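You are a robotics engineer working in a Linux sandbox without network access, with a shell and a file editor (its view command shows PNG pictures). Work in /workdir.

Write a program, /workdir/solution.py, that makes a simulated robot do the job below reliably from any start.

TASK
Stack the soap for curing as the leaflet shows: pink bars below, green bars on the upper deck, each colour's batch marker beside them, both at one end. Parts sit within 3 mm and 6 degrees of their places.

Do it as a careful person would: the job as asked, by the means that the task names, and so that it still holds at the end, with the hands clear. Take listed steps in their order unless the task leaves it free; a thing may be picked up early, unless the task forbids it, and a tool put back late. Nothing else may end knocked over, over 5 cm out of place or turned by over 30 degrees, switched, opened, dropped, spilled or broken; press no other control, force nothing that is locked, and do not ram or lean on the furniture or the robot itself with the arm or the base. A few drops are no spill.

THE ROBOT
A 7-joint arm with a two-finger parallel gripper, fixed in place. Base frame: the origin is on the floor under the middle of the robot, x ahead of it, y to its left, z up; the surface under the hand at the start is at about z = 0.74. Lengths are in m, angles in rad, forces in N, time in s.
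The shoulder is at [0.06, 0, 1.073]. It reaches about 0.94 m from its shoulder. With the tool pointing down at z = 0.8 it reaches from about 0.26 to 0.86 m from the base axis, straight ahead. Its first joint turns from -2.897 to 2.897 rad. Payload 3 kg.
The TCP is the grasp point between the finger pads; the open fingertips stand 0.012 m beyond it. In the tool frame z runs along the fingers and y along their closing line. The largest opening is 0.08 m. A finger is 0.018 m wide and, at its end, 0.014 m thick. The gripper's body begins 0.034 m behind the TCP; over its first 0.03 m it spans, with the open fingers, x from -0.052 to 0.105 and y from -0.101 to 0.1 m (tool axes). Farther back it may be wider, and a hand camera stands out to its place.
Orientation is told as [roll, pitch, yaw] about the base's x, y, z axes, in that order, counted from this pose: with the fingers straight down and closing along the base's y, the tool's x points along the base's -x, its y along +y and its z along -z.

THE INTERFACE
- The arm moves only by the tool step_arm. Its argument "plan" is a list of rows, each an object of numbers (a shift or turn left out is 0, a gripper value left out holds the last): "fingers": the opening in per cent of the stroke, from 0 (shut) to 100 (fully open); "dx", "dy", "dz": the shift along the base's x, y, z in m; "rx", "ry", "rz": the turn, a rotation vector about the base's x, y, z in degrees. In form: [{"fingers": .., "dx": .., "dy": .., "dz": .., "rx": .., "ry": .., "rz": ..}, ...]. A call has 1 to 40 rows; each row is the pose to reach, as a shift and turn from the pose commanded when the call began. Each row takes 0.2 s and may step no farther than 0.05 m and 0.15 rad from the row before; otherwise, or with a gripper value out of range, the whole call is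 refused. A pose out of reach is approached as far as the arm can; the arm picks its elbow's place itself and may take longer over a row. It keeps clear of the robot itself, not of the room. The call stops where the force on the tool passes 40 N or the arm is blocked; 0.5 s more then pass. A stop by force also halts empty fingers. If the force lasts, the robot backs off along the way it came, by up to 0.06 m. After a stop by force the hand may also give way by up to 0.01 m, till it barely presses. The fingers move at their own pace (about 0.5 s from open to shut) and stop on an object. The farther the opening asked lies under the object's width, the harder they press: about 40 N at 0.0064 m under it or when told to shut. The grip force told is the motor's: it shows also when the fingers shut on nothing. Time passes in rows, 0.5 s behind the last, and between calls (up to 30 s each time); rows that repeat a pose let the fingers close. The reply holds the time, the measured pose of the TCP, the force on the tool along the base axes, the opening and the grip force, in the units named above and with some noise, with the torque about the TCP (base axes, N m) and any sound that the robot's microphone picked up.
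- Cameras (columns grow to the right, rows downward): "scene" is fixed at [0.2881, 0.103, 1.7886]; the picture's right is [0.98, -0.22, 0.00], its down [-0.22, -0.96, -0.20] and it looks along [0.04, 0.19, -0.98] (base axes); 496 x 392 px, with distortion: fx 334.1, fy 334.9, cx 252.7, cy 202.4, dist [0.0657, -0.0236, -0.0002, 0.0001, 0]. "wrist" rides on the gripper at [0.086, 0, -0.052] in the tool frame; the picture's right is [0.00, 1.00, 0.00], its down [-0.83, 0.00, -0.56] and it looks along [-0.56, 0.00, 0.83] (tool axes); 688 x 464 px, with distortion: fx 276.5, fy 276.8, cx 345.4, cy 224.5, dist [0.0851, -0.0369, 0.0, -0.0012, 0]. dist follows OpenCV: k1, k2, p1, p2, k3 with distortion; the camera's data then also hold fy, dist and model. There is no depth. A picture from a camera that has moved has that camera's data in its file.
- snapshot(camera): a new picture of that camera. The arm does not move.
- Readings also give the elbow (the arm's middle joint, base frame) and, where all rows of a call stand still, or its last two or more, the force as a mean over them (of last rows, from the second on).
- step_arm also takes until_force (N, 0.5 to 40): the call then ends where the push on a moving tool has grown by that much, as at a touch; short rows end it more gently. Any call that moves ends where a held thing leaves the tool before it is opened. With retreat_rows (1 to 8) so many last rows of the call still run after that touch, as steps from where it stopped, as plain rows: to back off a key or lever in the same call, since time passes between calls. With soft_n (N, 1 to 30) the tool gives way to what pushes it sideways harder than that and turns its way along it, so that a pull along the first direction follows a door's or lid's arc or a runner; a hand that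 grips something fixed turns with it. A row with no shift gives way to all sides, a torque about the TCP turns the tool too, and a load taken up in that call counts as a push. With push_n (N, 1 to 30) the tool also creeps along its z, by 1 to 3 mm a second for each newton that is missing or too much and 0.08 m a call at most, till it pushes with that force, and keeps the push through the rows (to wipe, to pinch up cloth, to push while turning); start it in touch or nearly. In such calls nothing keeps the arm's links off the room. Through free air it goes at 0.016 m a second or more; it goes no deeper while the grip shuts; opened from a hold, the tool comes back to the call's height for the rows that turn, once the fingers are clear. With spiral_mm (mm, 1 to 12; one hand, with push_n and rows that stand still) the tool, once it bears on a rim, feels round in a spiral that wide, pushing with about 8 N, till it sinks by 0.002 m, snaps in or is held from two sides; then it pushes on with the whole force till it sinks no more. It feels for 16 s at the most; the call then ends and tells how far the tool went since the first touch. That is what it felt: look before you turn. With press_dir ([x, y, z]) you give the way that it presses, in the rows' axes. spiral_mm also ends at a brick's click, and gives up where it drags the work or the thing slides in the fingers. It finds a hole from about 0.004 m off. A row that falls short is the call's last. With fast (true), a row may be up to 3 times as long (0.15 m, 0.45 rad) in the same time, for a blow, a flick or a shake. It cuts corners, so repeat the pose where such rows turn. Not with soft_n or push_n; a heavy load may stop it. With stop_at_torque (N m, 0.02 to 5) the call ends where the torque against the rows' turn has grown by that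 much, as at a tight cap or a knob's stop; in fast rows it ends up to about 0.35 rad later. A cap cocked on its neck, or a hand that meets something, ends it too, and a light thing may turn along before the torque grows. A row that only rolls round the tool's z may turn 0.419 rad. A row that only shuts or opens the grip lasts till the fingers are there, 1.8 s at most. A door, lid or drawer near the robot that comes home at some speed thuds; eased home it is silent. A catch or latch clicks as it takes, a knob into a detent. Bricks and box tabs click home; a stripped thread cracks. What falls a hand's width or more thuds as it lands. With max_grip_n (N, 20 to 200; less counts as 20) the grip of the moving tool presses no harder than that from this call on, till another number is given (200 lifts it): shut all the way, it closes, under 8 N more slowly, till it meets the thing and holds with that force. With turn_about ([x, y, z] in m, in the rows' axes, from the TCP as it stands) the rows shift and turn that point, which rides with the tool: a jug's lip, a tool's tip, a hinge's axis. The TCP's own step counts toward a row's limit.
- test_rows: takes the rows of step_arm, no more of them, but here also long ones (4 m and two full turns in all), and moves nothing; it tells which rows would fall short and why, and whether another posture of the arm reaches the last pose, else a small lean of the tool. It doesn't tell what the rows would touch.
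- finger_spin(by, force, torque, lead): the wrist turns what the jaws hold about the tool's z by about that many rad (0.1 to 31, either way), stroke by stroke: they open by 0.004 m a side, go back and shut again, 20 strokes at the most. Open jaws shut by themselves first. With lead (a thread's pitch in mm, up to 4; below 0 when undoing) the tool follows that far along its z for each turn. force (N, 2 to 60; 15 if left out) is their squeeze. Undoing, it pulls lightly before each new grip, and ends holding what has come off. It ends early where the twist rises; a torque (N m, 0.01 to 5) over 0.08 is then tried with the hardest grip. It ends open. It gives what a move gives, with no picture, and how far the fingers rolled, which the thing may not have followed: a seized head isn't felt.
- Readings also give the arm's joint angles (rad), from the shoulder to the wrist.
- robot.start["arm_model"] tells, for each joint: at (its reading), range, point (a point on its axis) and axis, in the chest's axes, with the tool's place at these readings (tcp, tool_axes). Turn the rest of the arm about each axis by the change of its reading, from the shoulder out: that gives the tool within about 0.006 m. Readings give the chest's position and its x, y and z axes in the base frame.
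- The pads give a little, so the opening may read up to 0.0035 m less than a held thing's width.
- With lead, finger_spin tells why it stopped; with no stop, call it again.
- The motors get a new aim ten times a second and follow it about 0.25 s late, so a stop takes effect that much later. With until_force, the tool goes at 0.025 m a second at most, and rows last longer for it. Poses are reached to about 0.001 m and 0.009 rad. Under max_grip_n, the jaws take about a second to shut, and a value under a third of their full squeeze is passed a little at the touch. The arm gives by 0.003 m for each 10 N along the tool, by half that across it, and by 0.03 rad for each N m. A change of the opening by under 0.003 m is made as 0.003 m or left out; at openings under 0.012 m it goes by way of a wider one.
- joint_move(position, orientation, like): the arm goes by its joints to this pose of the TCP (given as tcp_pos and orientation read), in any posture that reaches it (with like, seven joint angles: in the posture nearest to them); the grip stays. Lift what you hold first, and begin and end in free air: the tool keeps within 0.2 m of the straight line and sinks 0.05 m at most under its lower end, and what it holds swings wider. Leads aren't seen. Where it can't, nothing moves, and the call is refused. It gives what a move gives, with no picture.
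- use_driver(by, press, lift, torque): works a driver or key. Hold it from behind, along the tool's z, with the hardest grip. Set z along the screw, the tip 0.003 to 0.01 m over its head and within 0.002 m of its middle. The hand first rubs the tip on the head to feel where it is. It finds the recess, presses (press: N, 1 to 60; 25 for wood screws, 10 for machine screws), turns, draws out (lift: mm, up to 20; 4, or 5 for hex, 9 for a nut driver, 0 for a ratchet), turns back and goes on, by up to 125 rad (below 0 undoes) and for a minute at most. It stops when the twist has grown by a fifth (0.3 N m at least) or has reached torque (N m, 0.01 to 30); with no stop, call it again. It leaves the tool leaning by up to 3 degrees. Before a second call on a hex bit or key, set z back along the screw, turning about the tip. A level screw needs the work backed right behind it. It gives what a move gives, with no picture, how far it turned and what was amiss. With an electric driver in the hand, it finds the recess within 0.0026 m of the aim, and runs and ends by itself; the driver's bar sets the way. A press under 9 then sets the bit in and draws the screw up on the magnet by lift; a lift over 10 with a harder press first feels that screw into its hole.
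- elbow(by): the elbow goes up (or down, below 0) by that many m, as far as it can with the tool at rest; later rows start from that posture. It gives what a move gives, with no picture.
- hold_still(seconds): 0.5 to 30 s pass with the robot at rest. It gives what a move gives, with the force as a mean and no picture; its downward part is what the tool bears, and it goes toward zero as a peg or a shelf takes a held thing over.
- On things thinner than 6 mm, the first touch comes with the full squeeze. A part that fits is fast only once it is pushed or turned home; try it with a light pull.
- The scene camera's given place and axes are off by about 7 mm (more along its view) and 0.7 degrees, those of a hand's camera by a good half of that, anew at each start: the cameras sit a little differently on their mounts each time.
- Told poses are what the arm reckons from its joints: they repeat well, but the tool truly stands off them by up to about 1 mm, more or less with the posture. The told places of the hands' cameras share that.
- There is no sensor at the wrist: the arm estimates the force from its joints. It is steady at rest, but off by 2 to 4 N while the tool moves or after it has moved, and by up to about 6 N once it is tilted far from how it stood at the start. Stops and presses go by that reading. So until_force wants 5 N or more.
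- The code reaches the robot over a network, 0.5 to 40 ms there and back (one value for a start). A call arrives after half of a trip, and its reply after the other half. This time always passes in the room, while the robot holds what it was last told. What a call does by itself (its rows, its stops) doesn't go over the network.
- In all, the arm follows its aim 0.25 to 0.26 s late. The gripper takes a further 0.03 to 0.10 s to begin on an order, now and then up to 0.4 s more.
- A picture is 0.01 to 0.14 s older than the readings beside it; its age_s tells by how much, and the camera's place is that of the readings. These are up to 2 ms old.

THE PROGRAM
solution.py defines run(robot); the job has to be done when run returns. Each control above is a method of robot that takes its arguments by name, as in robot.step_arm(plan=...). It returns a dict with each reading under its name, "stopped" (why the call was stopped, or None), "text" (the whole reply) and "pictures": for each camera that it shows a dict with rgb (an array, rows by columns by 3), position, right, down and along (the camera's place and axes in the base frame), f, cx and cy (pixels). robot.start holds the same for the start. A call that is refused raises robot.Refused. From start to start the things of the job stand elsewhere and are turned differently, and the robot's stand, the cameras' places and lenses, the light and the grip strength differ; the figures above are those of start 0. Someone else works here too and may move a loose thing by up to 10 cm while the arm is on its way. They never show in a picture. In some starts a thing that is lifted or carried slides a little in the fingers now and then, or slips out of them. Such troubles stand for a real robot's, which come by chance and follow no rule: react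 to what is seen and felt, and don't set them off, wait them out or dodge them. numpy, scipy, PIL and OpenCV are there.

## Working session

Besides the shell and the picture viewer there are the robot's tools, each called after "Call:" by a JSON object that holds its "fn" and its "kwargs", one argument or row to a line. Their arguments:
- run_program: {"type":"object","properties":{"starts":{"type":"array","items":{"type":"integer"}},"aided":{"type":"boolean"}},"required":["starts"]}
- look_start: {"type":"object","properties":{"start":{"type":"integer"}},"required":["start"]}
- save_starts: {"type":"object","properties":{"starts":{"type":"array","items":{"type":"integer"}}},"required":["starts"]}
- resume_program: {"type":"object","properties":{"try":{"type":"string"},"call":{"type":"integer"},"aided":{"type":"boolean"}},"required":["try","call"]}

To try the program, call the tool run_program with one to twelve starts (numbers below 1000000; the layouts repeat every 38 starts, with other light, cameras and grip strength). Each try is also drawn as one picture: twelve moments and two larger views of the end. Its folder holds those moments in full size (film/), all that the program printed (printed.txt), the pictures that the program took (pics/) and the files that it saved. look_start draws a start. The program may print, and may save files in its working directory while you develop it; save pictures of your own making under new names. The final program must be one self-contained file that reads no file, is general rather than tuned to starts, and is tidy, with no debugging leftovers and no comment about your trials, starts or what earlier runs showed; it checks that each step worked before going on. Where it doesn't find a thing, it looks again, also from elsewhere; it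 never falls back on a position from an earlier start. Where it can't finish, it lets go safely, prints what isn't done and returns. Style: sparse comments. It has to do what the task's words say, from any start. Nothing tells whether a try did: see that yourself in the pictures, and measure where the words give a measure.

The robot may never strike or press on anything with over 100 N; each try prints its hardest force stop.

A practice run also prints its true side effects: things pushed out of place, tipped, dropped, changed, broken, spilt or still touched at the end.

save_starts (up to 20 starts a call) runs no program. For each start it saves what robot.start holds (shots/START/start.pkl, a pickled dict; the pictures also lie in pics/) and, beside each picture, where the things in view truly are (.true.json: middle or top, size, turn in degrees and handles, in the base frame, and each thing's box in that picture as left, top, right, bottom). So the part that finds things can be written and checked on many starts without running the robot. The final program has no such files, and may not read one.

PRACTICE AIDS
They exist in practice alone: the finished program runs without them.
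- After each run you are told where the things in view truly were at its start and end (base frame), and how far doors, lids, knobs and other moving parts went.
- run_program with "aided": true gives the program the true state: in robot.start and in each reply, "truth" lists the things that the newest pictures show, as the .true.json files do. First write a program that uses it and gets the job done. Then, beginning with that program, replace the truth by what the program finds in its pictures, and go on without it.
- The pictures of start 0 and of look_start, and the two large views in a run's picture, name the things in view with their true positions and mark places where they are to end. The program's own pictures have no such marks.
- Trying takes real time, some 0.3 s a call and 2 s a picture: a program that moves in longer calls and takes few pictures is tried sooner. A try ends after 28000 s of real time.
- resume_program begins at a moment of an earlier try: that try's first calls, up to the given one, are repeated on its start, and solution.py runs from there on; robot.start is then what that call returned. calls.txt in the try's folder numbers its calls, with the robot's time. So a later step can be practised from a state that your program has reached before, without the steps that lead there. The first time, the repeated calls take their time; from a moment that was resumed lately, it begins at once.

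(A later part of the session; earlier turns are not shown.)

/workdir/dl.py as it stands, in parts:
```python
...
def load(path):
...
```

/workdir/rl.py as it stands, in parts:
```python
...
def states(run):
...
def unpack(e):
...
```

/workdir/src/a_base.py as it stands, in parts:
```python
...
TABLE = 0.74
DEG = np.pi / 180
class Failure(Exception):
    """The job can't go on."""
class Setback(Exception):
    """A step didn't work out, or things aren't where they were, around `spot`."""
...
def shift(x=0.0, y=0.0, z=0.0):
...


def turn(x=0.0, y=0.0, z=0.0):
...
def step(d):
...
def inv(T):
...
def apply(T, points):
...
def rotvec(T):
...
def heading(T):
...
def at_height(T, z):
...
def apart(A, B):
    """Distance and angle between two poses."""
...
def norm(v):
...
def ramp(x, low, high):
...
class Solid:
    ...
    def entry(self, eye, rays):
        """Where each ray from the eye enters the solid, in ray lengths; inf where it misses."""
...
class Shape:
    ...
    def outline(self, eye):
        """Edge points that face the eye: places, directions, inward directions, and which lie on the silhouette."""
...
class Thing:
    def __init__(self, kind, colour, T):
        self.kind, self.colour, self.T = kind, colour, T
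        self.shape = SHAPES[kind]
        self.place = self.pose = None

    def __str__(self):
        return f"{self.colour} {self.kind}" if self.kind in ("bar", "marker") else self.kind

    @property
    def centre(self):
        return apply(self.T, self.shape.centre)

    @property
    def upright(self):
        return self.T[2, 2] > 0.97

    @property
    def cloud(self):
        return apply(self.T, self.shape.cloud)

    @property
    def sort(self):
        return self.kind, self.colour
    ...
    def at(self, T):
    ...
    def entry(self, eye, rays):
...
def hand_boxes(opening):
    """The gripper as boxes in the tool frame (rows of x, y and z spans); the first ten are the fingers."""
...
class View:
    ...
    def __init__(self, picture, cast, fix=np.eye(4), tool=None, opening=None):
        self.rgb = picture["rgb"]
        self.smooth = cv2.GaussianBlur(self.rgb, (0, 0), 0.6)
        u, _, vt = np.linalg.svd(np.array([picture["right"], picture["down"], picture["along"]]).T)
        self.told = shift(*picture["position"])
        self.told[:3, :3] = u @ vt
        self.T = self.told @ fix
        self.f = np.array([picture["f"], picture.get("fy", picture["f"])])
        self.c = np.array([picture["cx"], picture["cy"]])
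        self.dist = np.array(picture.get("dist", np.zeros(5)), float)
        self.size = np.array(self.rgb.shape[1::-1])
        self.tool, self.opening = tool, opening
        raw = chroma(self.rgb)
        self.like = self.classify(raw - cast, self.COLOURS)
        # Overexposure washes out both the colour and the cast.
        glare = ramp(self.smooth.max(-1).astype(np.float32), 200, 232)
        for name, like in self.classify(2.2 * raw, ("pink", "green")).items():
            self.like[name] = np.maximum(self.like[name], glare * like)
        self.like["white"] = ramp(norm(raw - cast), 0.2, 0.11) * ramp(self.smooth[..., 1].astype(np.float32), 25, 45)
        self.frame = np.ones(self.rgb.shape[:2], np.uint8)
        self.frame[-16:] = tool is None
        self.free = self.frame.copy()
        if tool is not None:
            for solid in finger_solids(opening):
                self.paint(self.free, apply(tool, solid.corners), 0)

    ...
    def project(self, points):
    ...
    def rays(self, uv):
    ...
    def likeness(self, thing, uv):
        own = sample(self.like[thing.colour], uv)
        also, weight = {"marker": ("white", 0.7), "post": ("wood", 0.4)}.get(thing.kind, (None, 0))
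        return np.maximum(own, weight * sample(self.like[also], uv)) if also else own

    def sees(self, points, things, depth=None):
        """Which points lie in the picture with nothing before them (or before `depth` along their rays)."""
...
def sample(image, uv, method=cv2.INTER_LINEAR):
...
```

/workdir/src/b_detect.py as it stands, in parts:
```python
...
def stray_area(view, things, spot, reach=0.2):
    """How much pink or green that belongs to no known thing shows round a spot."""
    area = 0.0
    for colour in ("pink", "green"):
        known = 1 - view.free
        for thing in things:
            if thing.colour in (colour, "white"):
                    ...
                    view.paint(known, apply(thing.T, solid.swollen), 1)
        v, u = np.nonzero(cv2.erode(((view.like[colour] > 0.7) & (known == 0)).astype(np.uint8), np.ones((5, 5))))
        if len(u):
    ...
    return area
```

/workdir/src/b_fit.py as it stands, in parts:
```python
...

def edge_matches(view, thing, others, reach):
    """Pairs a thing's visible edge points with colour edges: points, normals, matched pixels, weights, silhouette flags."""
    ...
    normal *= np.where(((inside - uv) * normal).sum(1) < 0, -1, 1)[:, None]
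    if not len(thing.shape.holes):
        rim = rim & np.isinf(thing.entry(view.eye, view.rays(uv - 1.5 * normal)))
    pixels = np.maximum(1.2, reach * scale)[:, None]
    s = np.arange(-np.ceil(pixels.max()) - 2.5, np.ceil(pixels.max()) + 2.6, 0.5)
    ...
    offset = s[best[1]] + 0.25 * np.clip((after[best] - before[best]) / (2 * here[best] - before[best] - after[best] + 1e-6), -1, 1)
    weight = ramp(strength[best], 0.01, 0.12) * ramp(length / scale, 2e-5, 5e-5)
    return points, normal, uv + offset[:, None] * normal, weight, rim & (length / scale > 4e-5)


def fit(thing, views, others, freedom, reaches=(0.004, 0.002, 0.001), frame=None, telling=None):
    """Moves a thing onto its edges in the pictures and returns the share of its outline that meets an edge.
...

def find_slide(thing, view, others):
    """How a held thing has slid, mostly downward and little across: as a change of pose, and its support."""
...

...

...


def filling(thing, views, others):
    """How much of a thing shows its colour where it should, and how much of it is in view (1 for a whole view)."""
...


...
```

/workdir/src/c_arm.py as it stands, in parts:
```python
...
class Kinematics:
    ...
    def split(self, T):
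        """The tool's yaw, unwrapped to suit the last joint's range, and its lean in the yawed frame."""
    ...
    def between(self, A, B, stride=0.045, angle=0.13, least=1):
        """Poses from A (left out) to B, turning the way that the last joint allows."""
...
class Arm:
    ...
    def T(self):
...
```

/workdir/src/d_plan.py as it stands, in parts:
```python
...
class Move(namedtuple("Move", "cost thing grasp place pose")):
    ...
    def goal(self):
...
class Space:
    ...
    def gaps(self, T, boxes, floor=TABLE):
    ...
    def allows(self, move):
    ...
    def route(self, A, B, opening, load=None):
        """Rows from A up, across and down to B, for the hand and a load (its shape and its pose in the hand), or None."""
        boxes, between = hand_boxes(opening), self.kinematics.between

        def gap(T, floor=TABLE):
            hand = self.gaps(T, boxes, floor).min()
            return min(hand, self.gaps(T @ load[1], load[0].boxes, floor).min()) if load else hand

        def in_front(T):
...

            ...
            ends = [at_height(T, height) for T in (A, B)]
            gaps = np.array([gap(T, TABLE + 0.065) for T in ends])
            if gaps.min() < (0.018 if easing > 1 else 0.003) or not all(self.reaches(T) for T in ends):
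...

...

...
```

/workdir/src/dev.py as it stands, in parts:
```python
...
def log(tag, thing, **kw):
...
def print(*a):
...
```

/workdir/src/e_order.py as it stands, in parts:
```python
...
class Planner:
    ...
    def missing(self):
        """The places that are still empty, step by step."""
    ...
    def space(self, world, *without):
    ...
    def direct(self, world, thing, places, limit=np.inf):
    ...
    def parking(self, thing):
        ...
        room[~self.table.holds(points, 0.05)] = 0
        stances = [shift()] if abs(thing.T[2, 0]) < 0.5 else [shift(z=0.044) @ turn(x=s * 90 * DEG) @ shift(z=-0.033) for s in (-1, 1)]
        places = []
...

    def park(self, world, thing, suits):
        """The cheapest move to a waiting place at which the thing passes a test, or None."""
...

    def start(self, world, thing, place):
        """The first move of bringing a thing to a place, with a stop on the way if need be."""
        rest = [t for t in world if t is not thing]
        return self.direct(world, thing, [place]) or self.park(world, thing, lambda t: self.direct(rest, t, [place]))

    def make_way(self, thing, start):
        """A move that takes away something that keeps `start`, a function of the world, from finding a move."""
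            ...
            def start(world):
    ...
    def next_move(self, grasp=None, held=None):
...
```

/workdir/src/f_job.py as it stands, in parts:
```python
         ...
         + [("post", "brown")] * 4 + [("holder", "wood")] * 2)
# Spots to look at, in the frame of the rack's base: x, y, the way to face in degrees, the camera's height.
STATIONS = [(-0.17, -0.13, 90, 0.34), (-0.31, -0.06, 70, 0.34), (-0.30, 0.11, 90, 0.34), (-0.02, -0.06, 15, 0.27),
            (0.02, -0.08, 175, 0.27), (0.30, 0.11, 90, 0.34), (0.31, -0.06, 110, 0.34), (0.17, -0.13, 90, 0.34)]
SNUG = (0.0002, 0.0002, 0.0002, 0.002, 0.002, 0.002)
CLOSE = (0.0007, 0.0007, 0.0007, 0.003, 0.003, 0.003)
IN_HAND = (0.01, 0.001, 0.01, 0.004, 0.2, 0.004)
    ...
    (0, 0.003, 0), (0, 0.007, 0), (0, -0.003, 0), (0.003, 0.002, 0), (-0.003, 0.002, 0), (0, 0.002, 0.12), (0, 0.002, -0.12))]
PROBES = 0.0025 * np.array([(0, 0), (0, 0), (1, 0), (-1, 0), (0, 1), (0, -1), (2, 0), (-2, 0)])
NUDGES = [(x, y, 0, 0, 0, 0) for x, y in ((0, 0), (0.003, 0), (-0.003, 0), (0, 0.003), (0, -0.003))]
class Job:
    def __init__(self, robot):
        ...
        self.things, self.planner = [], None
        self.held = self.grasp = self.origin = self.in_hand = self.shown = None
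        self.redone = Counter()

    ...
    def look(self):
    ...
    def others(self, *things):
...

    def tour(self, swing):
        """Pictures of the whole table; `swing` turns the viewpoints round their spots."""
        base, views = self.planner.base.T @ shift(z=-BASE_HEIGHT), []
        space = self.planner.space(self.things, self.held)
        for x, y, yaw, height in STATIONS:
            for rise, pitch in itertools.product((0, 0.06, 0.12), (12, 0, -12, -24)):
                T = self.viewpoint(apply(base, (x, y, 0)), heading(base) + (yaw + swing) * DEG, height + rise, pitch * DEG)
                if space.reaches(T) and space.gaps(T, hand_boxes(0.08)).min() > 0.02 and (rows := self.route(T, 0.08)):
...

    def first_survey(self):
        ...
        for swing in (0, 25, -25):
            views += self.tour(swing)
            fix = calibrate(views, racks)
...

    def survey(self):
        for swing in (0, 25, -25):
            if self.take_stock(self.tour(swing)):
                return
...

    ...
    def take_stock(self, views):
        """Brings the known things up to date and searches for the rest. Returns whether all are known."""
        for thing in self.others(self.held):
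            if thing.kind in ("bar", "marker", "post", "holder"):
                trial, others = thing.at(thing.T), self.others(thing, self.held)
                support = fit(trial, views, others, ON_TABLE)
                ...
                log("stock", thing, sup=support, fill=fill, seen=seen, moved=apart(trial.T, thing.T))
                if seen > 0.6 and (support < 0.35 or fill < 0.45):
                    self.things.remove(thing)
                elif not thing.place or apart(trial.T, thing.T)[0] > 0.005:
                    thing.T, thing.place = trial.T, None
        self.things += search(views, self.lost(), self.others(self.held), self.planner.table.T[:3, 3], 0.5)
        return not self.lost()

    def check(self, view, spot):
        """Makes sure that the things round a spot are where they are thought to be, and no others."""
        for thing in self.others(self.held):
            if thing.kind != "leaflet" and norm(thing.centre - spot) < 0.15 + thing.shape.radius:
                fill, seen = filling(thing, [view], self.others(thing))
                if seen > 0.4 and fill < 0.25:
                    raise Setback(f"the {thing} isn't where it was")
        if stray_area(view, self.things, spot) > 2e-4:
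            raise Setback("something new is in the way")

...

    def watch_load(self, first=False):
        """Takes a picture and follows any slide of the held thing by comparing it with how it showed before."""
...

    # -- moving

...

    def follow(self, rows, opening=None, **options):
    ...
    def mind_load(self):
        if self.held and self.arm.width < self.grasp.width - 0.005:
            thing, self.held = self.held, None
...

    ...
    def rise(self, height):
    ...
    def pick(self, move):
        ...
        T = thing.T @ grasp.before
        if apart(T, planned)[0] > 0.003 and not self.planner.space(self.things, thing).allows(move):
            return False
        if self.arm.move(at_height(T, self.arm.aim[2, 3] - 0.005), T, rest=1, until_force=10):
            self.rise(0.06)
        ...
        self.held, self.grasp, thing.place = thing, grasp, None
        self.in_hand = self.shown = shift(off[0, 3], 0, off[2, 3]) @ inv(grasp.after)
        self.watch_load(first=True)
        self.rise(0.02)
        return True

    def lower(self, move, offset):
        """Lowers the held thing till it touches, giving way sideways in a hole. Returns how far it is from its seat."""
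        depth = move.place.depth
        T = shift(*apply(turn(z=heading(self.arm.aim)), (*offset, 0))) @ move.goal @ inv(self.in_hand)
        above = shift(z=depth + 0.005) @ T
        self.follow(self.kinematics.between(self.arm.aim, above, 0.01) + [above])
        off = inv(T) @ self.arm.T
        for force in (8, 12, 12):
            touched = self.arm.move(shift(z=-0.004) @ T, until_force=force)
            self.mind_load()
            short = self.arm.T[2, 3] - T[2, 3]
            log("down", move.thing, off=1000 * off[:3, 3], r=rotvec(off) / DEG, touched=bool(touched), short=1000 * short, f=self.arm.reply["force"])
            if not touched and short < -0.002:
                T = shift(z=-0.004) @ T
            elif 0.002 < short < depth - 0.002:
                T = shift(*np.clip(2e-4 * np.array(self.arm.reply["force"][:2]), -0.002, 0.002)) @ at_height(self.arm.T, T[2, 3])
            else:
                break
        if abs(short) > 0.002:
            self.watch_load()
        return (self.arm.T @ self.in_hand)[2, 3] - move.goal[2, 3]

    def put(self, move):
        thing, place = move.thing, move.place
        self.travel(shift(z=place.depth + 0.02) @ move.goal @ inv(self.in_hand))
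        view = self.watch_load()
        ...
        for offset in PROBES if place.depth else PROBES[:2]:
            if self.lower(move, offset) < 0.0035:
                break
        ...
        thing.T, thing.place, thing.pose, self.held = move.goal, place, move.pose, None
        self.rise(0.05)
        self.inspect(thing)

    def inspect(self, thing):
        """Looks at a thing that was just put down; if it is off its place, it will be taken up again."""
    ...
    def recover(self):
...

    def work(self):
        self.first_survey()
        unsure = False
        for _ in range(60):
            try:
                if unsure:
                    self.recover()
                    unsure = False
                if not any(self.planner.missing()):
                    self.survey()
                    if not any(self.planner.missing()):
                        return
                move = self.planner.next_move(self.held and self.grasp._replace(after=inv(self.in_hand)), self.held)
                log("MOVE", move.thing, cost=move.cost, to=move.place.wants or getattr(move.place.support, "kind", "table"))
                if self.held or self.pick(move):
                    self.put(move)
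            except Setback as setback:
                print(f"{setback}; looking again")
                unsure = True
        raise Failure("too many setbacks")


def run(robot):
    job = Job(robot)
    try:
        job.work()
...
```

View /workdir/v/a.png

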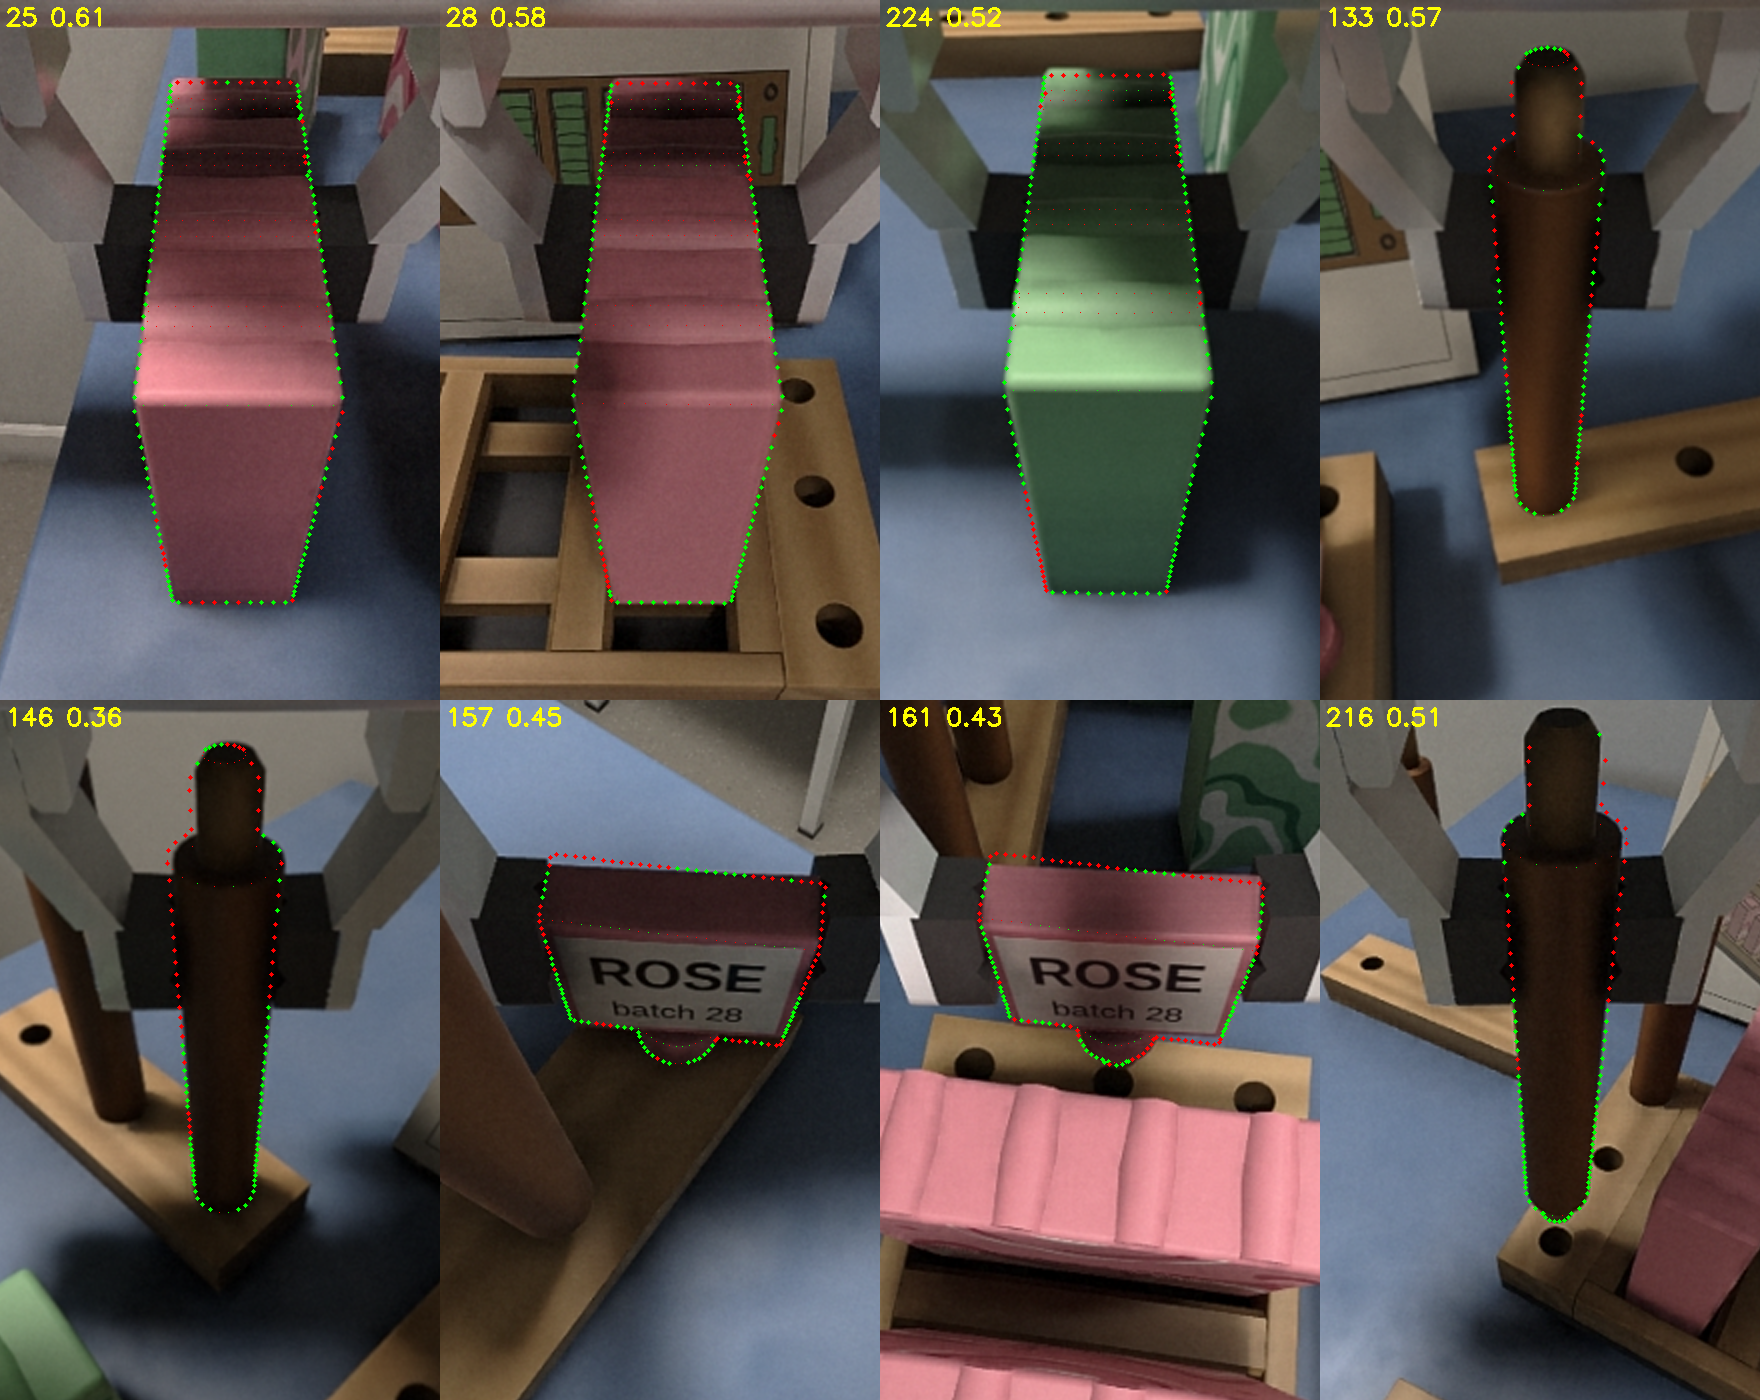

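```bash
cd /workdir; python - <<'E'
p='src/b_fit.py'; s=open(p).read()
s=s.replace('''    return points, normal, uv + offset[:, None] * normal, weight, rim & (length / scale > 4e-5)''',
'''    return points, normal, uv + offset[:, None] * normal, weight, rim & (length / scale > 4e-5)''')
a=s.index('def find_slide('); b=s.index('def filling(')
s=s[:a]+'''def contrast(thing, view, others, way):
    """How much more of its colour shows just inside a thing's outline than just outside, above all across a direction."""
    points, along, inward, rim = thing.shape.outline(apply(inv(thing.T), view.eye))
    keep = rim & view.sees(apply(thing.T, points), [thing, *others])
    points, along, inward = points[keep], along[keep], inward[keep]
    if len(points) < 6:
        return 0.0
    uv, ahead, inside = (view.project(apply(thing.T, points + d)) for d in (0, 1e-4 * along, 1e-3 * inward))
    normal = (ahead - uv)[:, ::-1] * (1, -1) / (norm(ahead - uv)[:, None] + 1e-9)
    normal *= np.where(((inside - uv) * normal).sum(1) < 0, -1, 1)[:, None]
    rate = ((view.project(apply(thing.T, points) + 1e-3 * way) - uv) * normal).sum(1)
    inner, outer = (uv[:, None] + s * np.array([3, 5, 7])[:, None] * normal[:, None] for s in (1, -1))
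    weight = (0.1 + abs(rate)) * np.isinf(thing.entry(view.eye, view.rays(outer[:, 0]))) * sample(view.free if thing.kind == "post" else view.frame, outer).min(1)
    return (view.likeness(thing, inner) - view.likeness(thing, outer)).mean(1) @ weight / (weight.sum() + 1)


def find_slide(thing, view, others):
    """How a held thing has slid, mostly downward and little across: as a change of pose, and its support."""
    down = -view.tool[2, :3]
    frame = view.tool @ turn(y=np.arctan2(down[0], down[2]))
    slender = thing.kind == "post"
    freedom = np.array((0.0005, 0.0007, 0.01, 0.005, 0.005, 0.003) if slender else (0.001, 0.0007, 0.01, 0.005, 0.03, 0.05 if thing.kind == "marker" else 0.003))

    def attempt(offset):
        trial = thing.at(frame @ step(offset) @ inv(frame) @ thing.T)
        support = fit(trial, [view], others, freedom, frame=frame, telling=2)
        support = (1 - MIX) * support + MIX * contrast(trial, view, others, frame[:3, 2])
        change = inv(frame) @ trial.T @ inv(thing.T) @ frame
        oddness = 15 * abs(change[0, 3]) + 0.6 * abs(rotvec(change)[1]) + 30 * max(0, -change[2, 3] - 0.002)
        return support - min(0.25, oddness * (1 + slender)), support, np.r_[change[:3, 3], rotvec(change)]

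    tries = [attempt((0, 0, z, 0, 0, 0)) for z in np.arange(0, 0.04 if slender else 0.026, 0.002)]
    for _ in range(3):
        best = max(tries, key=lambda t: t[0])
        tries += [attempt(best[2] + (x, 0, z, 0, a, 0)) for x, z, a in (
            (0.003, 0, 0), (-0.003, 0, 0), (0, 0.002, 0), (0, -0.002, 0), (0, 0, 0.08), (0, 0, -0.08), (0, 0, 0.2), (0, 0, -0.2))]
        if max(t[0] for t in tries) < best[0] + 0.01:
            break
    _, support, offset = max(tries, key=lambda t: t[0])
    return frame @ step(offset) @ inv(frame), support, tries

MIX = 0.5

'''+s[b:]
open(p,'w').write(s)
p='src/a_base.py'; s=open(p).read()
s=s.replace('''        self.frame = np.ones(''','''        self.like["dark"] = ramp(self.smooth.max(-1).astype(np.float32), 42, 26) * (1 - self.like["blue"])
        self.frame = np.ones(''')
s=s.replace('''        also, weight = {"marker": ("white", 0.7), "post": ("wood", 0.4)}.get(thing.kind, (None, 0))
        return np.maximum(own, weight * sample(self.like[also], uv)) if also else own''','''        also = {"marker": {"white": 0.7}, "post": {"wood": 0.4, "dark": 0.6}}.get(thing.kind, {})
        return np.max([own] + [weight * sample(self.like[name], uv) for name, weight in also.items()], 0)''')
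open(p,'w').write(s)
E
cat > t17.py <<'E'
from rl import *
import re
cases=[]
for run in sys.argv[2:]:
    L,S=states(run); lines=open(f'runs/{run}/log.txt').read().split('\n')
    for l in lines:
        m=re.match(r'\[(\d+)\] (\w+) ',l)
        if not m: continue
        i,tag=int(m[1]),m[2]
        if tag=='grip': n=0
        if tag=='load':
            v,W,h=unpack(S[i]); o=[t for t in W if t is not h]
            if n==0: H=inv(v.tool)@h.T
            n+=1
            if n>2 or h.kind not in sys.argv[1]: continue
            out=[]
            for up in (0.0,0.013):
                D,sup,tries=find_slide(h.at(shift(z=up)@v.tool@H),v,o); T=D@shift(z=up)@v.tool@H; d=inv(v.tool)@T@inv(H)
                z=max(tries,key=lambda t:t[0])[2][2]; second=max([t[0] for t in tries if abs(t[2][2]-z)>0.005])
                out.append('%.2f/%.2f (%.1f %.1f) %.0f°'%(sup,second,1000*d[0,3],1000*d[2,3],rotvec(d)[1]/DEG))
            print(run[-2:],i,h.kind,*out,end='\n' if n==2 else ' || ')
E
python t17.py post,marker,deck 009_start2 010_start0 010_start2 > /tmp/o1 & python t17.py bar 010_start10 010_start2 010_start9; wait; echo; cat /tmp/o1
```

```text
10 25 bar 0.93/0.40 (-0.5 -1.0) -1° 0.92/0.39 (-0.5 -1.0) -1° || 10 28 bar 0.89/0.46 (-1.0 -0.5) -1° 0.91/0.46 (1.2 -0.5) -2°
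10 38 bar 0.91/0.35 (0.1 -0.6) -0° 0.91/0.38 (0.1 -0.6) -0° || 10 41 bar 0.86/0.44 (0.1 -0.6) -0° 0.85/0.44 (-0.1 -0.7) 0°
10 51 bar 0.93/0.38 (0.6 -1.1) -1° 0.93/0.37 (0.1 -1.0) -1° || 10 54 bar 0.79/0.24 (-0.3 19.7) 0° 0.76/0.18 (-1.0 16.8) 5°
t2 41 bar 0.93/0.35 (-0.0 -1.3) 0° 0.92/0.34 (-0.2 -1.3) 0° || t2 44 bar 0.92/0.49 (1.7 -1.3) -1° 0.88/0.49 (-0.1 -1.3) -0°
t2 54 bar 0.94/0.34 (0.5 -1.5) -0° 0.94/0.33 (0.4 -1.5) -0° || t2 57 bar 0.86/0.47 (-0.8 -1.4) -0° 0.87/0.46 (-0.6 -1.3) -0°
t2 67 bar 0.91/0.41 (-0.4 -1.1) -0° 0.91/0.41 (-0.5 -1.1) -0° || t2 70 bar 0.83/0.47 (-0.2 -1.2) -0° 0.84/0.46 (-0.2 -1.2) -0°
t2 80 bar 0.92/0.52 (-0.8 -1.1) 0° 0.92/0.33 (-0.8 -1.1) 0° || t2 83 bar 0.83/0.43 (0.7 -1.0) -0° 0.83/0.43 (0.8 -1.0) -0°
t2 93 bar 0.91/0.42 (-0.4 -1.1) -0° 0.92/0.43 (-0.5 -1.2) -0° || t2 96 bar 0.83/0.43 (1.2 -1.6) -1° 0.83/0.42 (1.1 -1.6) -1°
t2 106 bar 0.94/0.38 (1.0 -1.2) -1° 0.94/0.38 (1.1 -1.3) -1° || t2 109 bar 0.87/0.39 (0.9 -1.4) -1° 0.87/0.39 (0.9 -1.4) -1°
t2 198 bar 0.81/0.53 (1.1 -1.5) -1° 0.81/0.32 (1.0 -1.5) -1° || t2 201 bar 0.92/0.49 (0.4 -1.4) -0° 0.93/0.49 (0.8 -1.3) -0°
t2 211 bar 0.94/0.38 (0.8 -1.6) -0° 0.94/0.37 (0.6 -1.5) -0° || t2 214 bar 0.88/0.47 (-0.4 -1.7) -0° 0.89/0.47 (0.4 -1.7) -1°
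t2 224 bar 0.94/0.35 (0.3 -1.5) -0° 0.95/0.34 (0.3 -1.5) -0° || t2 227 bar 0.89/0.47 (0.9 -1.5) -1° 0.87/0.46 (0.8 -1.4) -1°
t2 237 bar 0.78/0.41 (0.7 -1.1) -0° 0.79/0.41 (0.6 -1.2) -0° || t2 240 bar 0.85/0.46 (0.2 -1.8) 0° 0.84/0.46 (0.1 -1.8) 0°
t2 250 bar 0.91/0.43 (0.4 -0.8) -0° 0.91/0.43 (0.3 -0.8) -0° || t2 253 bar 0.90/0.40 (1.8 -1.5) -0° 0.90/0.42 (1.8 -1.5) -0°
t2 263 bar 0.92/0.46 (-0.2 -1.0) 0° 0.92/0.47 (0.1 -0.6) -0° || t2 266 bar 0.89/0.36 (0.1 -0.4) 0° 0.89/0.40 (0.2 -0.6) -0°
t9 40 bar 0.85/0.30 (0.8 -1.3) -0° 0.85/0.29 (1.1 -1.6) -0° || t9 43 bar 0.84/0.41 (1.0 -1.2) 0° 0.81/0.42 (-0.3 -1.4) 0°
t9 73 bar 0.86/0.36 (0.7 -1.6) -0° 0.84/0.36 (0.5 -1.6) -0° || t9 76 bar 0.77/0.40 (-0.5 -1.6) 0° 0.78/0.40 (-0.4 -1.6) 0°

t2 26 marker 0.88/0.20 (-1.1 0.8) 0° 0.88/0.17 (-1.2 0.8) 0° || t2 31 marker 0.73/0.26 (-1.3 0.0) -0° 0.73/0.26 (-1.3 0.0) -0°
t2 119 post 0.67/0.43 (0.0 -0.4) 0° 0.68/0.47 (0.0 -0.4) 0° || t2 123 post 0.63/0.45 (-0.1 -0.0) -0° 0.63/0.43 (-0.0 -0.1) -0°
t2 133 post 0.67/0.39 (0.0 -0.4) 0° 0.67/0.40 (0.0 -0.4) 0° || t2 136 post 0.65/0.46 (-0.0 -0.4) -0° 0.65/0.47 (-0.0 -0.4) -0°
t2 146 post 0.62/0.40 (-0.0 -0.3) -0° 0.62/0.43 (-0.0 -0.3) 0° || t2 149 post 0.63/0.38 (-0.0 -0.3) 0° 0.62/0.33 (0.0 -0.3) 0°
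t2 159 post 0.65/0.31 (-0.0 -0.3) 0° 0.65/0.33 (-0.0 -0.3) 0° || t2 162 post 0.65/0.43 (0.1 -0.4) 0° 0.66/0.43 (0.1 -0.4) 0°
t2 172 deck 0.68/0.17 (0.3 -0.5) -0° 0.69/0.13 (0.6 -0.8) -0° || t2 175 deck 0.68/0.13 (0.4 -0.6) -0° 0.68/0.15 (0.3 -0.6) -0°
t0 117 post 0.45/0.41 (0.1 19.0) -0° 0.41/0.40 (0.1 18.9) -0° || t0 120 post 0.69/0.39 (0.3 0.6) 0° 0.65/0.41 (0.2 0.7) 0°
t0 143 marker 0.82/0.28 (-0.9 0.4) 1° 0.80/0.26 (-0.7 0.3) 1° || t0 147 marker 0.79/0.44 (-2.2 1.8) 3° 0.80/0.42 (-2.1 1.7) 3°
t0 157 marker 0.93/0.34 (-0.3 0.3) -1° 0.93/0.18 (-0.3 0.3) -1° || t0 161 marker 0.88/0.22 (-0.6 1.5) -0° 0.88/0.14 (-0.5 1.5) -0°
t0 172 marker 0.92/-0.00 (-0.3 0.0) 0° 0.93/0.09 (-0.3 0.0) 0° || t0 175 marker 0.89/0.33 (-0.1 -0.4) -3° 0.90/0.33 (-0.4 -0.2) -2°
t0 186 post 0.64/0.38 (-0.1 -0.0) 0° 0.64/0.38 (-0.0 -0.0) 0° || t0 190 post 0.63/0.34 (-0.0 0.6) -0° 0.63/0.37 (-0.1 0.6) -0°
t0 200 post 0.73/0.37 (-0.2 0.2) -0° 0.73/0.40 (-0.1 0.2) -0° || t0 203 post 0.70/0.42 (-0.2 0.2) -0° 0.70/0.41 (-0.1 0.2) -0°
t0 213 post 0.69/0.38 (0.0 0.2) 0° 0.68/0.38 (-0.0 0.3) 0° || t0 216 post 0.68/0.44 (-0.0 0.2) 0° 0.68/0.46 (-0.1 0.2) 0°
t0 226 post 0.62/0.50 (-0.1 0.2) 0° 0.62/0.51 (-0.1 0.2) 0° || t0 230 post 0.59/0.42 (0.2 0.7) 0° 0.58/0.35 (0.2 0.5) 0°
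t0 240 deck 0.63/0.15 (0.2 0.1) -0° 0.64/0.16 (0.6 -0.2) 0° || t0 243 deck 0.64/0.19 (1.0 -0.5) 0° 0.64/0.25 (0.9 -0.4) -0°
t0 253 marker 0.87/0.30 (-2.2 1.2) -1° 0.85/0.20 (-0.5 0.2) -0° || t0 256 marker 0.80/0.45 (-0.4 16.0) -0° 0.79/0.44 (-0.1 15.8) -0°
t2 26 marker 0.89/0.32 (-1.1 0.7) -1° 0.89/0.32 (-1.0 0.7) -1° || t2 31 marker 0.72/0.31 (-1.4 0.0) -1° 0.72/0.30 (-1.4 0.1) -1°
t2 119 post 0.67/0.45 (0.0 -0.3) 0° 0.66/0.45 (0.0 -0.3) 0° || t2 123 post 0.64/0.44 (0.0 -0.3) 0° 0.64/0.43 (0.0 -0.3) 0°
t2 133 post 0.67/0.43 (0.1 -0.3) 0° 0.68/0.45 (0.0 -0.3) 0° || t2 136 post 0.65/0.43 (-0.0 -0.4) 0° 0.65/0.46 (-0.0 -0.4) 0°
t2 146 post 0.64/0.41 (-0.0 -0.1) 0° 0.64/0.39 (-0.0 -0.1) -0° || t2 149 post 0.64/0.39 (0.0 -0.2) 0° 0.64/0.36 (0.0 -0.2) 0°
t2 159 post 0.61/0.37 (-0.0 0.0) -0° 0.65/0.34 (-0.0 0.0) -0° || t2 162 post 0.64/0.42 (0.0 -0.7) 0° 0.66/0.42 (0.1 -0.8) 0°
t2 172 deck 0.66/0.13 (0.5 -0.1) 0° 0.66/0.13 (0.5 -0.1) -0° || t2 175 deck 0.67/0.12 (-0.0 -0.0) -0° 0.66/0.11 (0.1 -0.1) -0°
t2 185 marker 0.81/0.41 (-0.5 -0.1) 1° 0.82/0.11 (-0.5 -0.1) 1° || t2 188 marker 0.85/0.30 (-0.7 0.3) 1° 0.84/0.22 (-0.4 0.1) 1°
```

```bash
cd /workdir; python - <<'E'
p='src/b_fit.py'; s=open(p).read()
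a=s.index('def edge_matches('); b=s.index('    if not len(thing.shape.holes):')
s=s[:a]+'''def seen_edges(view, thing, others):
    """A thing's visible edge points: places, pixels, inward normals there, how squarely each shows, silhouette flags."""
    points, along, inward, rim = thing.shape.outline(apply(inv(thing.T), view.eye))
    keep = view.sees(apply(thing.T, points), [thing, *others])
    points, along, inward, rim = points[keep], along[keep], inward[keep], rim[keep]
    uv, ahead, inside = (view.project(apply(thing.T, points + d)) for d in (0, 1e-4 * along, 1e-3 * inward))
    length = norm(ahead - uv) + 1e-9
    normal = (ahead - uv)[:, ::-1] * (1, -1) / length[:, None]
    normal *= np.where(((inside - uv) * normal).sum(1) < 0, -1, 1)[:, None]
    return points, uv, normal, length * norm(apply(thing.T, points) - view.eye) / (1e-4 * view.f[0]), rim


def edge_matches(view, thing, others, reach):
    """Pairs a thing's visible edge points with colour edges: points, normals, matched pixels, weights, silhouette flags."""
    points, uv, normal, square, rim = seen_edges(view, thing, others)
    if len(points) < 6:
        return None
'''+s[b:]
s=s.replace("pixels = np.maximum(1.2, reach * scale)[:, None]","pixels = np.maximum(1.2, reach * view.f[0] / norm(apply(thing.T, points) - view.eye))[:, None]")
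s=s.replace("ramp(length / scale, 2e-5, 5e-5)","ramp(square, 0.2, 0.5)").replace("(length / scale > 4e-5)","(square > 0.4)")
a=s.index('def contrast('); b=s.index('def filling(')
s=s[:a]+'''def contrast(thing, view, others, way):
    """How much more of its colour shows just inside a thing's outline than just outside, above all across a direction."""
    points, uv, normal, _, rim = seen_edges(view, thing, others)
    if len(points) < 6:
        return 0.0
    rate = ((view.project(apply(thing.T, points) + 1e-3 * way) - uv) * normal).sum(1)
    inner, outer = (uv[:, None] + s * np.array([3, 5, 7])[:, None] * normal[:, None] for s in (1, -1))
    weight = rim * (0.1 + abs(rate)) * np.isinf(thing.entry(view.eye, view.rays(outer[:, 0])))
    weight *= sample(view.free if thing.kind == "post" else view.frame, outer).min(1)
    return (view.likeness(thing, inner) - view.likeness(thing, outer)).mean(1) @ weight / (weight.sum() + 1)


def find_slide(thing, view, others):
    """The pose to which a held thing has slid, mostly downward. Changes too small or too unsure to tell are left out."""
    down = -view.tool[2, :3]
    frame = view.tool @ turn(y=np.arctan2(down[0], down[2]))
    slender = thing.kind == "post"
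    freedom = (0.001, 0.0007, 0.01, 0.005, 0.005 if slender else 0.03, 0.05 if thing.kind == "marker" else 0.003)

    def attempt(offset):
        trial = thing.at(frame @ step(offset) @ inv(frame) @ thing.T)
        support = fit(trial, [view], others, freedom, frame=frame, telling=2) + contrast(trial, view, others, frame[:3, 2])
        change = inv(frame) @ trial.T @ inv(thing.T) @ frame
        d = np.r_[change[:3, 3], rotvec(change)]
        oddness = (15 * abs(d[0]) + 0.6 * abs(d[4]) + 30 * max(0, -d[2] - 0.002)) * (1 + slender)
        return support / 2 - min(0.25, oddness), support / 2, d

    tries = [attempt((0, 0, z, 0, 0, 0)) for z in np.arange(0, 0.04 if slender else 0.026, 0.002)]
    for _ in range(4):
        best = max(tries, key=lambda t: t[0])
        tries += [attempt(best[2] + (s * x, 0, s * z, 0, s * a, 0)) for s in (-1, 1)
                  for x, z, a in ((0.003, 0, 0), (0, 0.002, 0), (0, 0, 0.08), (0, 0, 0.2))]
        if max(t[0] for t in tries) < best[0] + 0.01:
            break
    score, support, d = max(tries, key=lambda t: t[0])
    log("load", thing, first=tries[0][1], sup=support, d=1000 * d[:3], r=d[3:] / DEG)
    across = abs(d[0]) > 0.002 or abs(d[4]) > 2 * DEG
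    d = d * (across, 0, abs(d[2]) > 0.0022, 0, across, abs(d[5]) > DEG)
    return frame @ step(d) @ inv(frame) @ thing.T if support > 0.5 or score > tries[0][0] + 0.2 else thing.T


'''+s[b:]
open(p,'w').write(s)

p='src/b_detect.py'; s=open(p).read()
s=s.replace("((view.like[colour] > 0.7) & (known == 0))","((view.like[colour] > 0.7) & (known == 0) & (view.smooth.max(-1) > 50))")
open(p,'w').write(s)

p='src/d_plan.py'; s=open(p).read()
s=s.replace('''        boxes, between = hand_boxes(opening), self.kinematics.between

        def gap(T, floor=TABLE):
            hand = self.gaps(T, boxes, floor).min()
            return min(hand, self.gaps(T @ load[1], load[0].boxes, floor).min()) if load else hand
''','''        boxes, between = hand_boxes(opening), self.kinematics.between

        def gap(T, floor=TABLE, sag=0.0):
            hand = self.gaps(T, boxes, floor).min()
            return min(hand, self.gaps(shift(z=-sag) @ T @ load[1], load[0].boxes, floor).min()) if load else hand
''')
s=s.replace("gap(T, TABLE + 0.065)","gap(T, TABLE + 0.06, 0.008)")
open(p,'w').write(s)

p='src/f_job.py'; s=open(p).read()
s=s.replace('''# Spots to look at, in the frame of the rack's base: x, y, the way to face in degrees, the camera's height.
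STATIONS = [(-0.17, -0.13, 90, 0.34), (-0.31, -0.06, 70, 0.34), (-0.30, 0.11, 90, 0.34), (-0.02, -0.06, 15, 0.27),
            (0.02, -0.08, 175, 0.27), (0.30, 0.11, 90, 0.34), (0.31, -0.06, 110, 0.34), (0.17, -0.13, 90, 0.34)]
''','''# A spot to look at (from the middle of the base's foot), the way to face in degrees, and the camera's height over it.
TABLE_VIEWS = [((-0.17, -0.13, 0), 90, 0.34), ((-0.31, -0.06, 0), 70, 0.34), ((-0.30, 0.11, 0), 90, 0.34),
               ((-0.02, -0.06, 0), 15, 0.27), ((0.02, -0.08, 0), 175, 0.27),
               ((0.30, 0.11, 0), 90, 0.34), ((0.31, -0.06, 0), 110, 0.34), ((0.17, -0.13, 0), 90, 0.34)]
STACK_VIEWS = [((0.08, -0.02, 0.14), 90, 0.22), ((-0.08, -0.02, 0.14), 90, 0.22)]
''')
a=s.index('CLOSE = ('); b=s.index('PROBES =')
s=s[:a]+s[b:]
s=s.replace('''    def tour(self, swing):
        """Pictures of the whole table; `swing` turns the viewpoints round their spots."""''','''    def tour(self, stations, swing=0):
        """Pictures from the stations, turned round their spots by `swing` degrees."""''')
s=s.replace("for x, y, yaw, height in STATIONS:","for spot, yaw, height in stations:").replace("apply(base, (x, y, 0))","apply(base, spot)")
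s=s.replace("views += self.tour(swing)","views += self.tour(TABLE_VIEWS, swing)")
s=s.replace("self.take_stock(self.tour(swing))","self.take_stock(self.tour(TABLE_VIEWS + STACK_VIEWS * self.planner.deck.done, swing))")
s=s.replace('''                if seen > 0.6 and (support < 0.35 or fill < 0.45):
                    self.things.remove(thing)
                elif not thing.place or apart(trial.T, thing.T)[0] > 0.005:
                    thing.T, thing.place = trial.T, None
''','''                moved = apart(trial.T, thing.T)[0] > 0.005 and support > 0.5
                if seen > 0.6 and (fill < 0.4 or support < 0.35 and not thing.place):
                    self.things.remove(thing)
                elif moved or not thing.place:
                    thing.T, thing.place = trial.T, None
''')
s=s.replace('''        for thing in self.others(self.held):
            if thing.kind in ("bar", "marker", "post", "holder"):
''','''        for thing in self.others(self.held):
            if thing.kind in ("bar", "marker", "post", "holder") and not self.covered(thing):
''')
s=s.replace('''    def check(self, view, spot):
        """Makes sure that the things round a spot are where they are thought to be, and no others."""
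        for thing in self.others(self.held):
            if thing.kind != "leaflet" and norm''','''    def covered(self, thing):
        return self.planner.deck.done and thing.done and thing.colour in ("pink", "brown")

    def check(self, view, spot):
        """Makes sure that the things round a spot are where they are thought to be, and no others."""
        if self.alarms[self.moves] >= 2:
            return
        for thing in self.others(self.held):
            if thing.kind != "leaflet" and not self.covered(thing) and norm''')
s=s.replace('''                    raise Setback(f"the {thing} isn't where it was")
        if stray_area(view, self.things, spot) > 2e-4:
''','''                    self.alarms[self.moves] += 1
                    raise Setback(f"the {thing} isn't where it was")
        if stray_area(view, self.things, spot) > 2.5e-4:
            self.alarms[self.moves] += 1
''')
a=s.index('    def watch_load('); b=s.index('    # -- moving')
s=s[:a]+'''    def watch_load(self):
        view = self.look()
        self.held.T = find_slide(self.held, view, self.others(self.held))
        self.in_hand = inv(view.tool) @ self.held.T
        return view

'''+s[b:]
s=s.replace('''        self.in_hand = self.shown = shift(off[0, 3], 0, off[2, 3]) @ inv(grasp.after)
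        self.watch_load(first=True)
''','''        self.in_hand = shift(off[0, 3], 0, off[2, 3]) @ inv(grasp.after)
''')
s=s.replace("self.origin = self.in_hand = self.shown = None\n        self.redone = Counter()","self.origin = self.in_hand = None\n        self.moves, self.alarms, self.redone = 0, Counter(), Counter()")
s=s.replace('''        if self.held and self.arm.width < self.grasp.width - 0.005:''','''        if self.held and (self.arm.width < 0.006 or "left the tool" in (self.arm.reply["stopped"] or "")):''')
a=s.index('    def lower('); b=s.index('    def put(self')
s=s[:a]+'''    def lower(self, move, offset):
        """Lowers the held thing till it touches, giving way sideways in a hole. Returns how far it is from its seat."""
        depth = move.place.depth
        T = shift(*apply(turn(z=heading(self.arm.aim)), (*offset, 0))) @ move.goal @ inv(self.in_hand)
        above, lowest = shift(z=depth + 0.005) @ T, min(T[2, 3], (move.goal @ self.grasp.after)[2, 3]) - 0.004
        self.follow(self.kinematics.between(self.arm.aim, above, 0.01) + [above])
        off = inv(T) @ self.arm.T
        for force in (8, 12, 12):
            touched = self.arm.move(at_height(T, lowest), until_force=force)
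            self.mind_load()
            short = self.arm.T[2, 3] - T[2, 3]
            log("down", move.thing, off=1000 * off[:3, 3], r=rotvec(off) / DEG, touched=bool(touched), short=1000 * short, f=self.arm.reply["force"])
            if not 0.002 < short < depth - 0.002:
                break
            T = shift(*np.clip(2e-4 * np.array(self.arm.reply["force"][:2]), -0.002, 0.002)) @ at_height(self.arm.T, T[2, 3])
        if abs(short) > 0.002:
            self.watch_load()
        return (self.arm.T @ self.in_hand)[2, 3] - move.goal[2, 3]

'''+s[b:]
s=s.replace("shift(z=place.depth + 0.02) @ move.goal","shift(z=place.depth + 0.03) @ move.goal")
s=s.replace("if self.lower(move, offset) < 0.0035:","if self.lower(move, offset) < 0.0045:")
s=s.replace('''        self.rise(0.05)
        self.inspect(thing)''','''        self.moves += 1
        self.rise(0.05)
        self.inspect(thing)''')
a=s.index('    def work('); b=s.index('def run(')
s=s[:a]+'''    def work(self):
        self.first_survey()
        setbacks, unsure = Counter(), False
        while self.moves < 50 and setbacks[self.moves] < 6:
            try:
                if unsure:
                    self.recover()
                    unsure = False
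                if not any(self.planner.missing()):
                    for view in self.tour(STACK_VIEWS):
                        self.check(view, self.planner.deck.centre)
                    return
                move = self.planner.next_move(self.held and self.grasp._replace(after=inv(self.in_hand)), self.held)
                log("MOVE", move.thing, cost=move.cost, to=move.place.wants or getattr(move.place.support, "kind", "table"))
                if not self.held:
                    self.pick(move)
                self.put(move)
            except Setback as setback:
                print(f"{setback}; looking again")
                setbacks[self.moves] += 1
                unsure = True
        raise Failure("too many setbacks")


'''+s[b:]
s=s.replace('''not self.planner.space(self.things, thing).allows(move):
            return False
''','''not self.planner.space(self.things, thing).allows(move):
            raise Setback(f"the {thing} has shifted")
''').replace('''        self.rise(0.02)
        return True
''','''        self.rise(0.02)
''')
open(p,'w').write(s)

p='src/e_order.py'; s=open(p).read()
s=s.replace('''    def start(self, world, thing, place):
        """The first move of bringing a thing to a place, with a stop on the way if need be."""
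        rest = [t for t in world if t is not thing]
        return self.direct(world, thing, [place]) or self.park(world, thing, lambda t: self.direct(rest, t, [place]))
''','''    def start(self, world, thing, place):
        """The first move of bringing a thing to a place, with a stop on the way if need be, or two for a flat bar."""
        rest = [t for t in world if t is not thing]
        return self.direct(world, thing, [place]) or self.park(
            world, thing, lambda t: self.start(rest, t, place) if thing.flat else self.direct(rest, t, [place]))
''')
s=s.replace("if abs(thing.T[2, 0]) < 0.5 else","if not thing.flat else")
open(p,'w').write(s)
p='src/a_base.py'; s=open(p).read()
s=s.replace('''    @property
    def cloud(self):
        return apply(self.T''','''    @property
    def flat(self):
        return self.kind == "bar" and abs(self.T[2, 0]) > 0.7

    @property
    def cloud(self):
        return apply(self.T''')
open(p,'w').write(s)
p='dl.py'; s=open(p).read()
s=s.replace("g={}","g={'log':lambda *a,**k:None}")
open(p,'w').write(s)
E
sed -i "s/,{k:(lambda a:.*$/)/" t3.py; sh build.sh; python t3.py 0 2 3 5 6 7 > /tmp/o1 & python t3.py 9 10 13 14 17 18; wait; cat /tmp/o1
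```

```text
9 20 6.7s 14 of 14 [2. 1.]
10 20 5.5s 14 of 14 [1.4 0.6]
13 20 6.3s 14 of 14 [1.9 0.8]
14 20 6.0s 14 of 14 [2.4 1. ]
17 20 5.9s 14 of 14 [1.7 0.9]
18 20 5.9s 14 of 14 [1.4 1. ]
0 20 9.1s 14 of 14 [1.8 0.7]
2 20 5.9s 14 of 14 [1.4 1. ]
3 20 6.1s 14 of 14 [1.1 1.9]
5 19 10.9s 13 of 14 [2.5 2. ]
6 20 5.6s 14 of 14 [2.7 1. ]
7 20 8.0s 14 of 14 [2.4 0.5]
```

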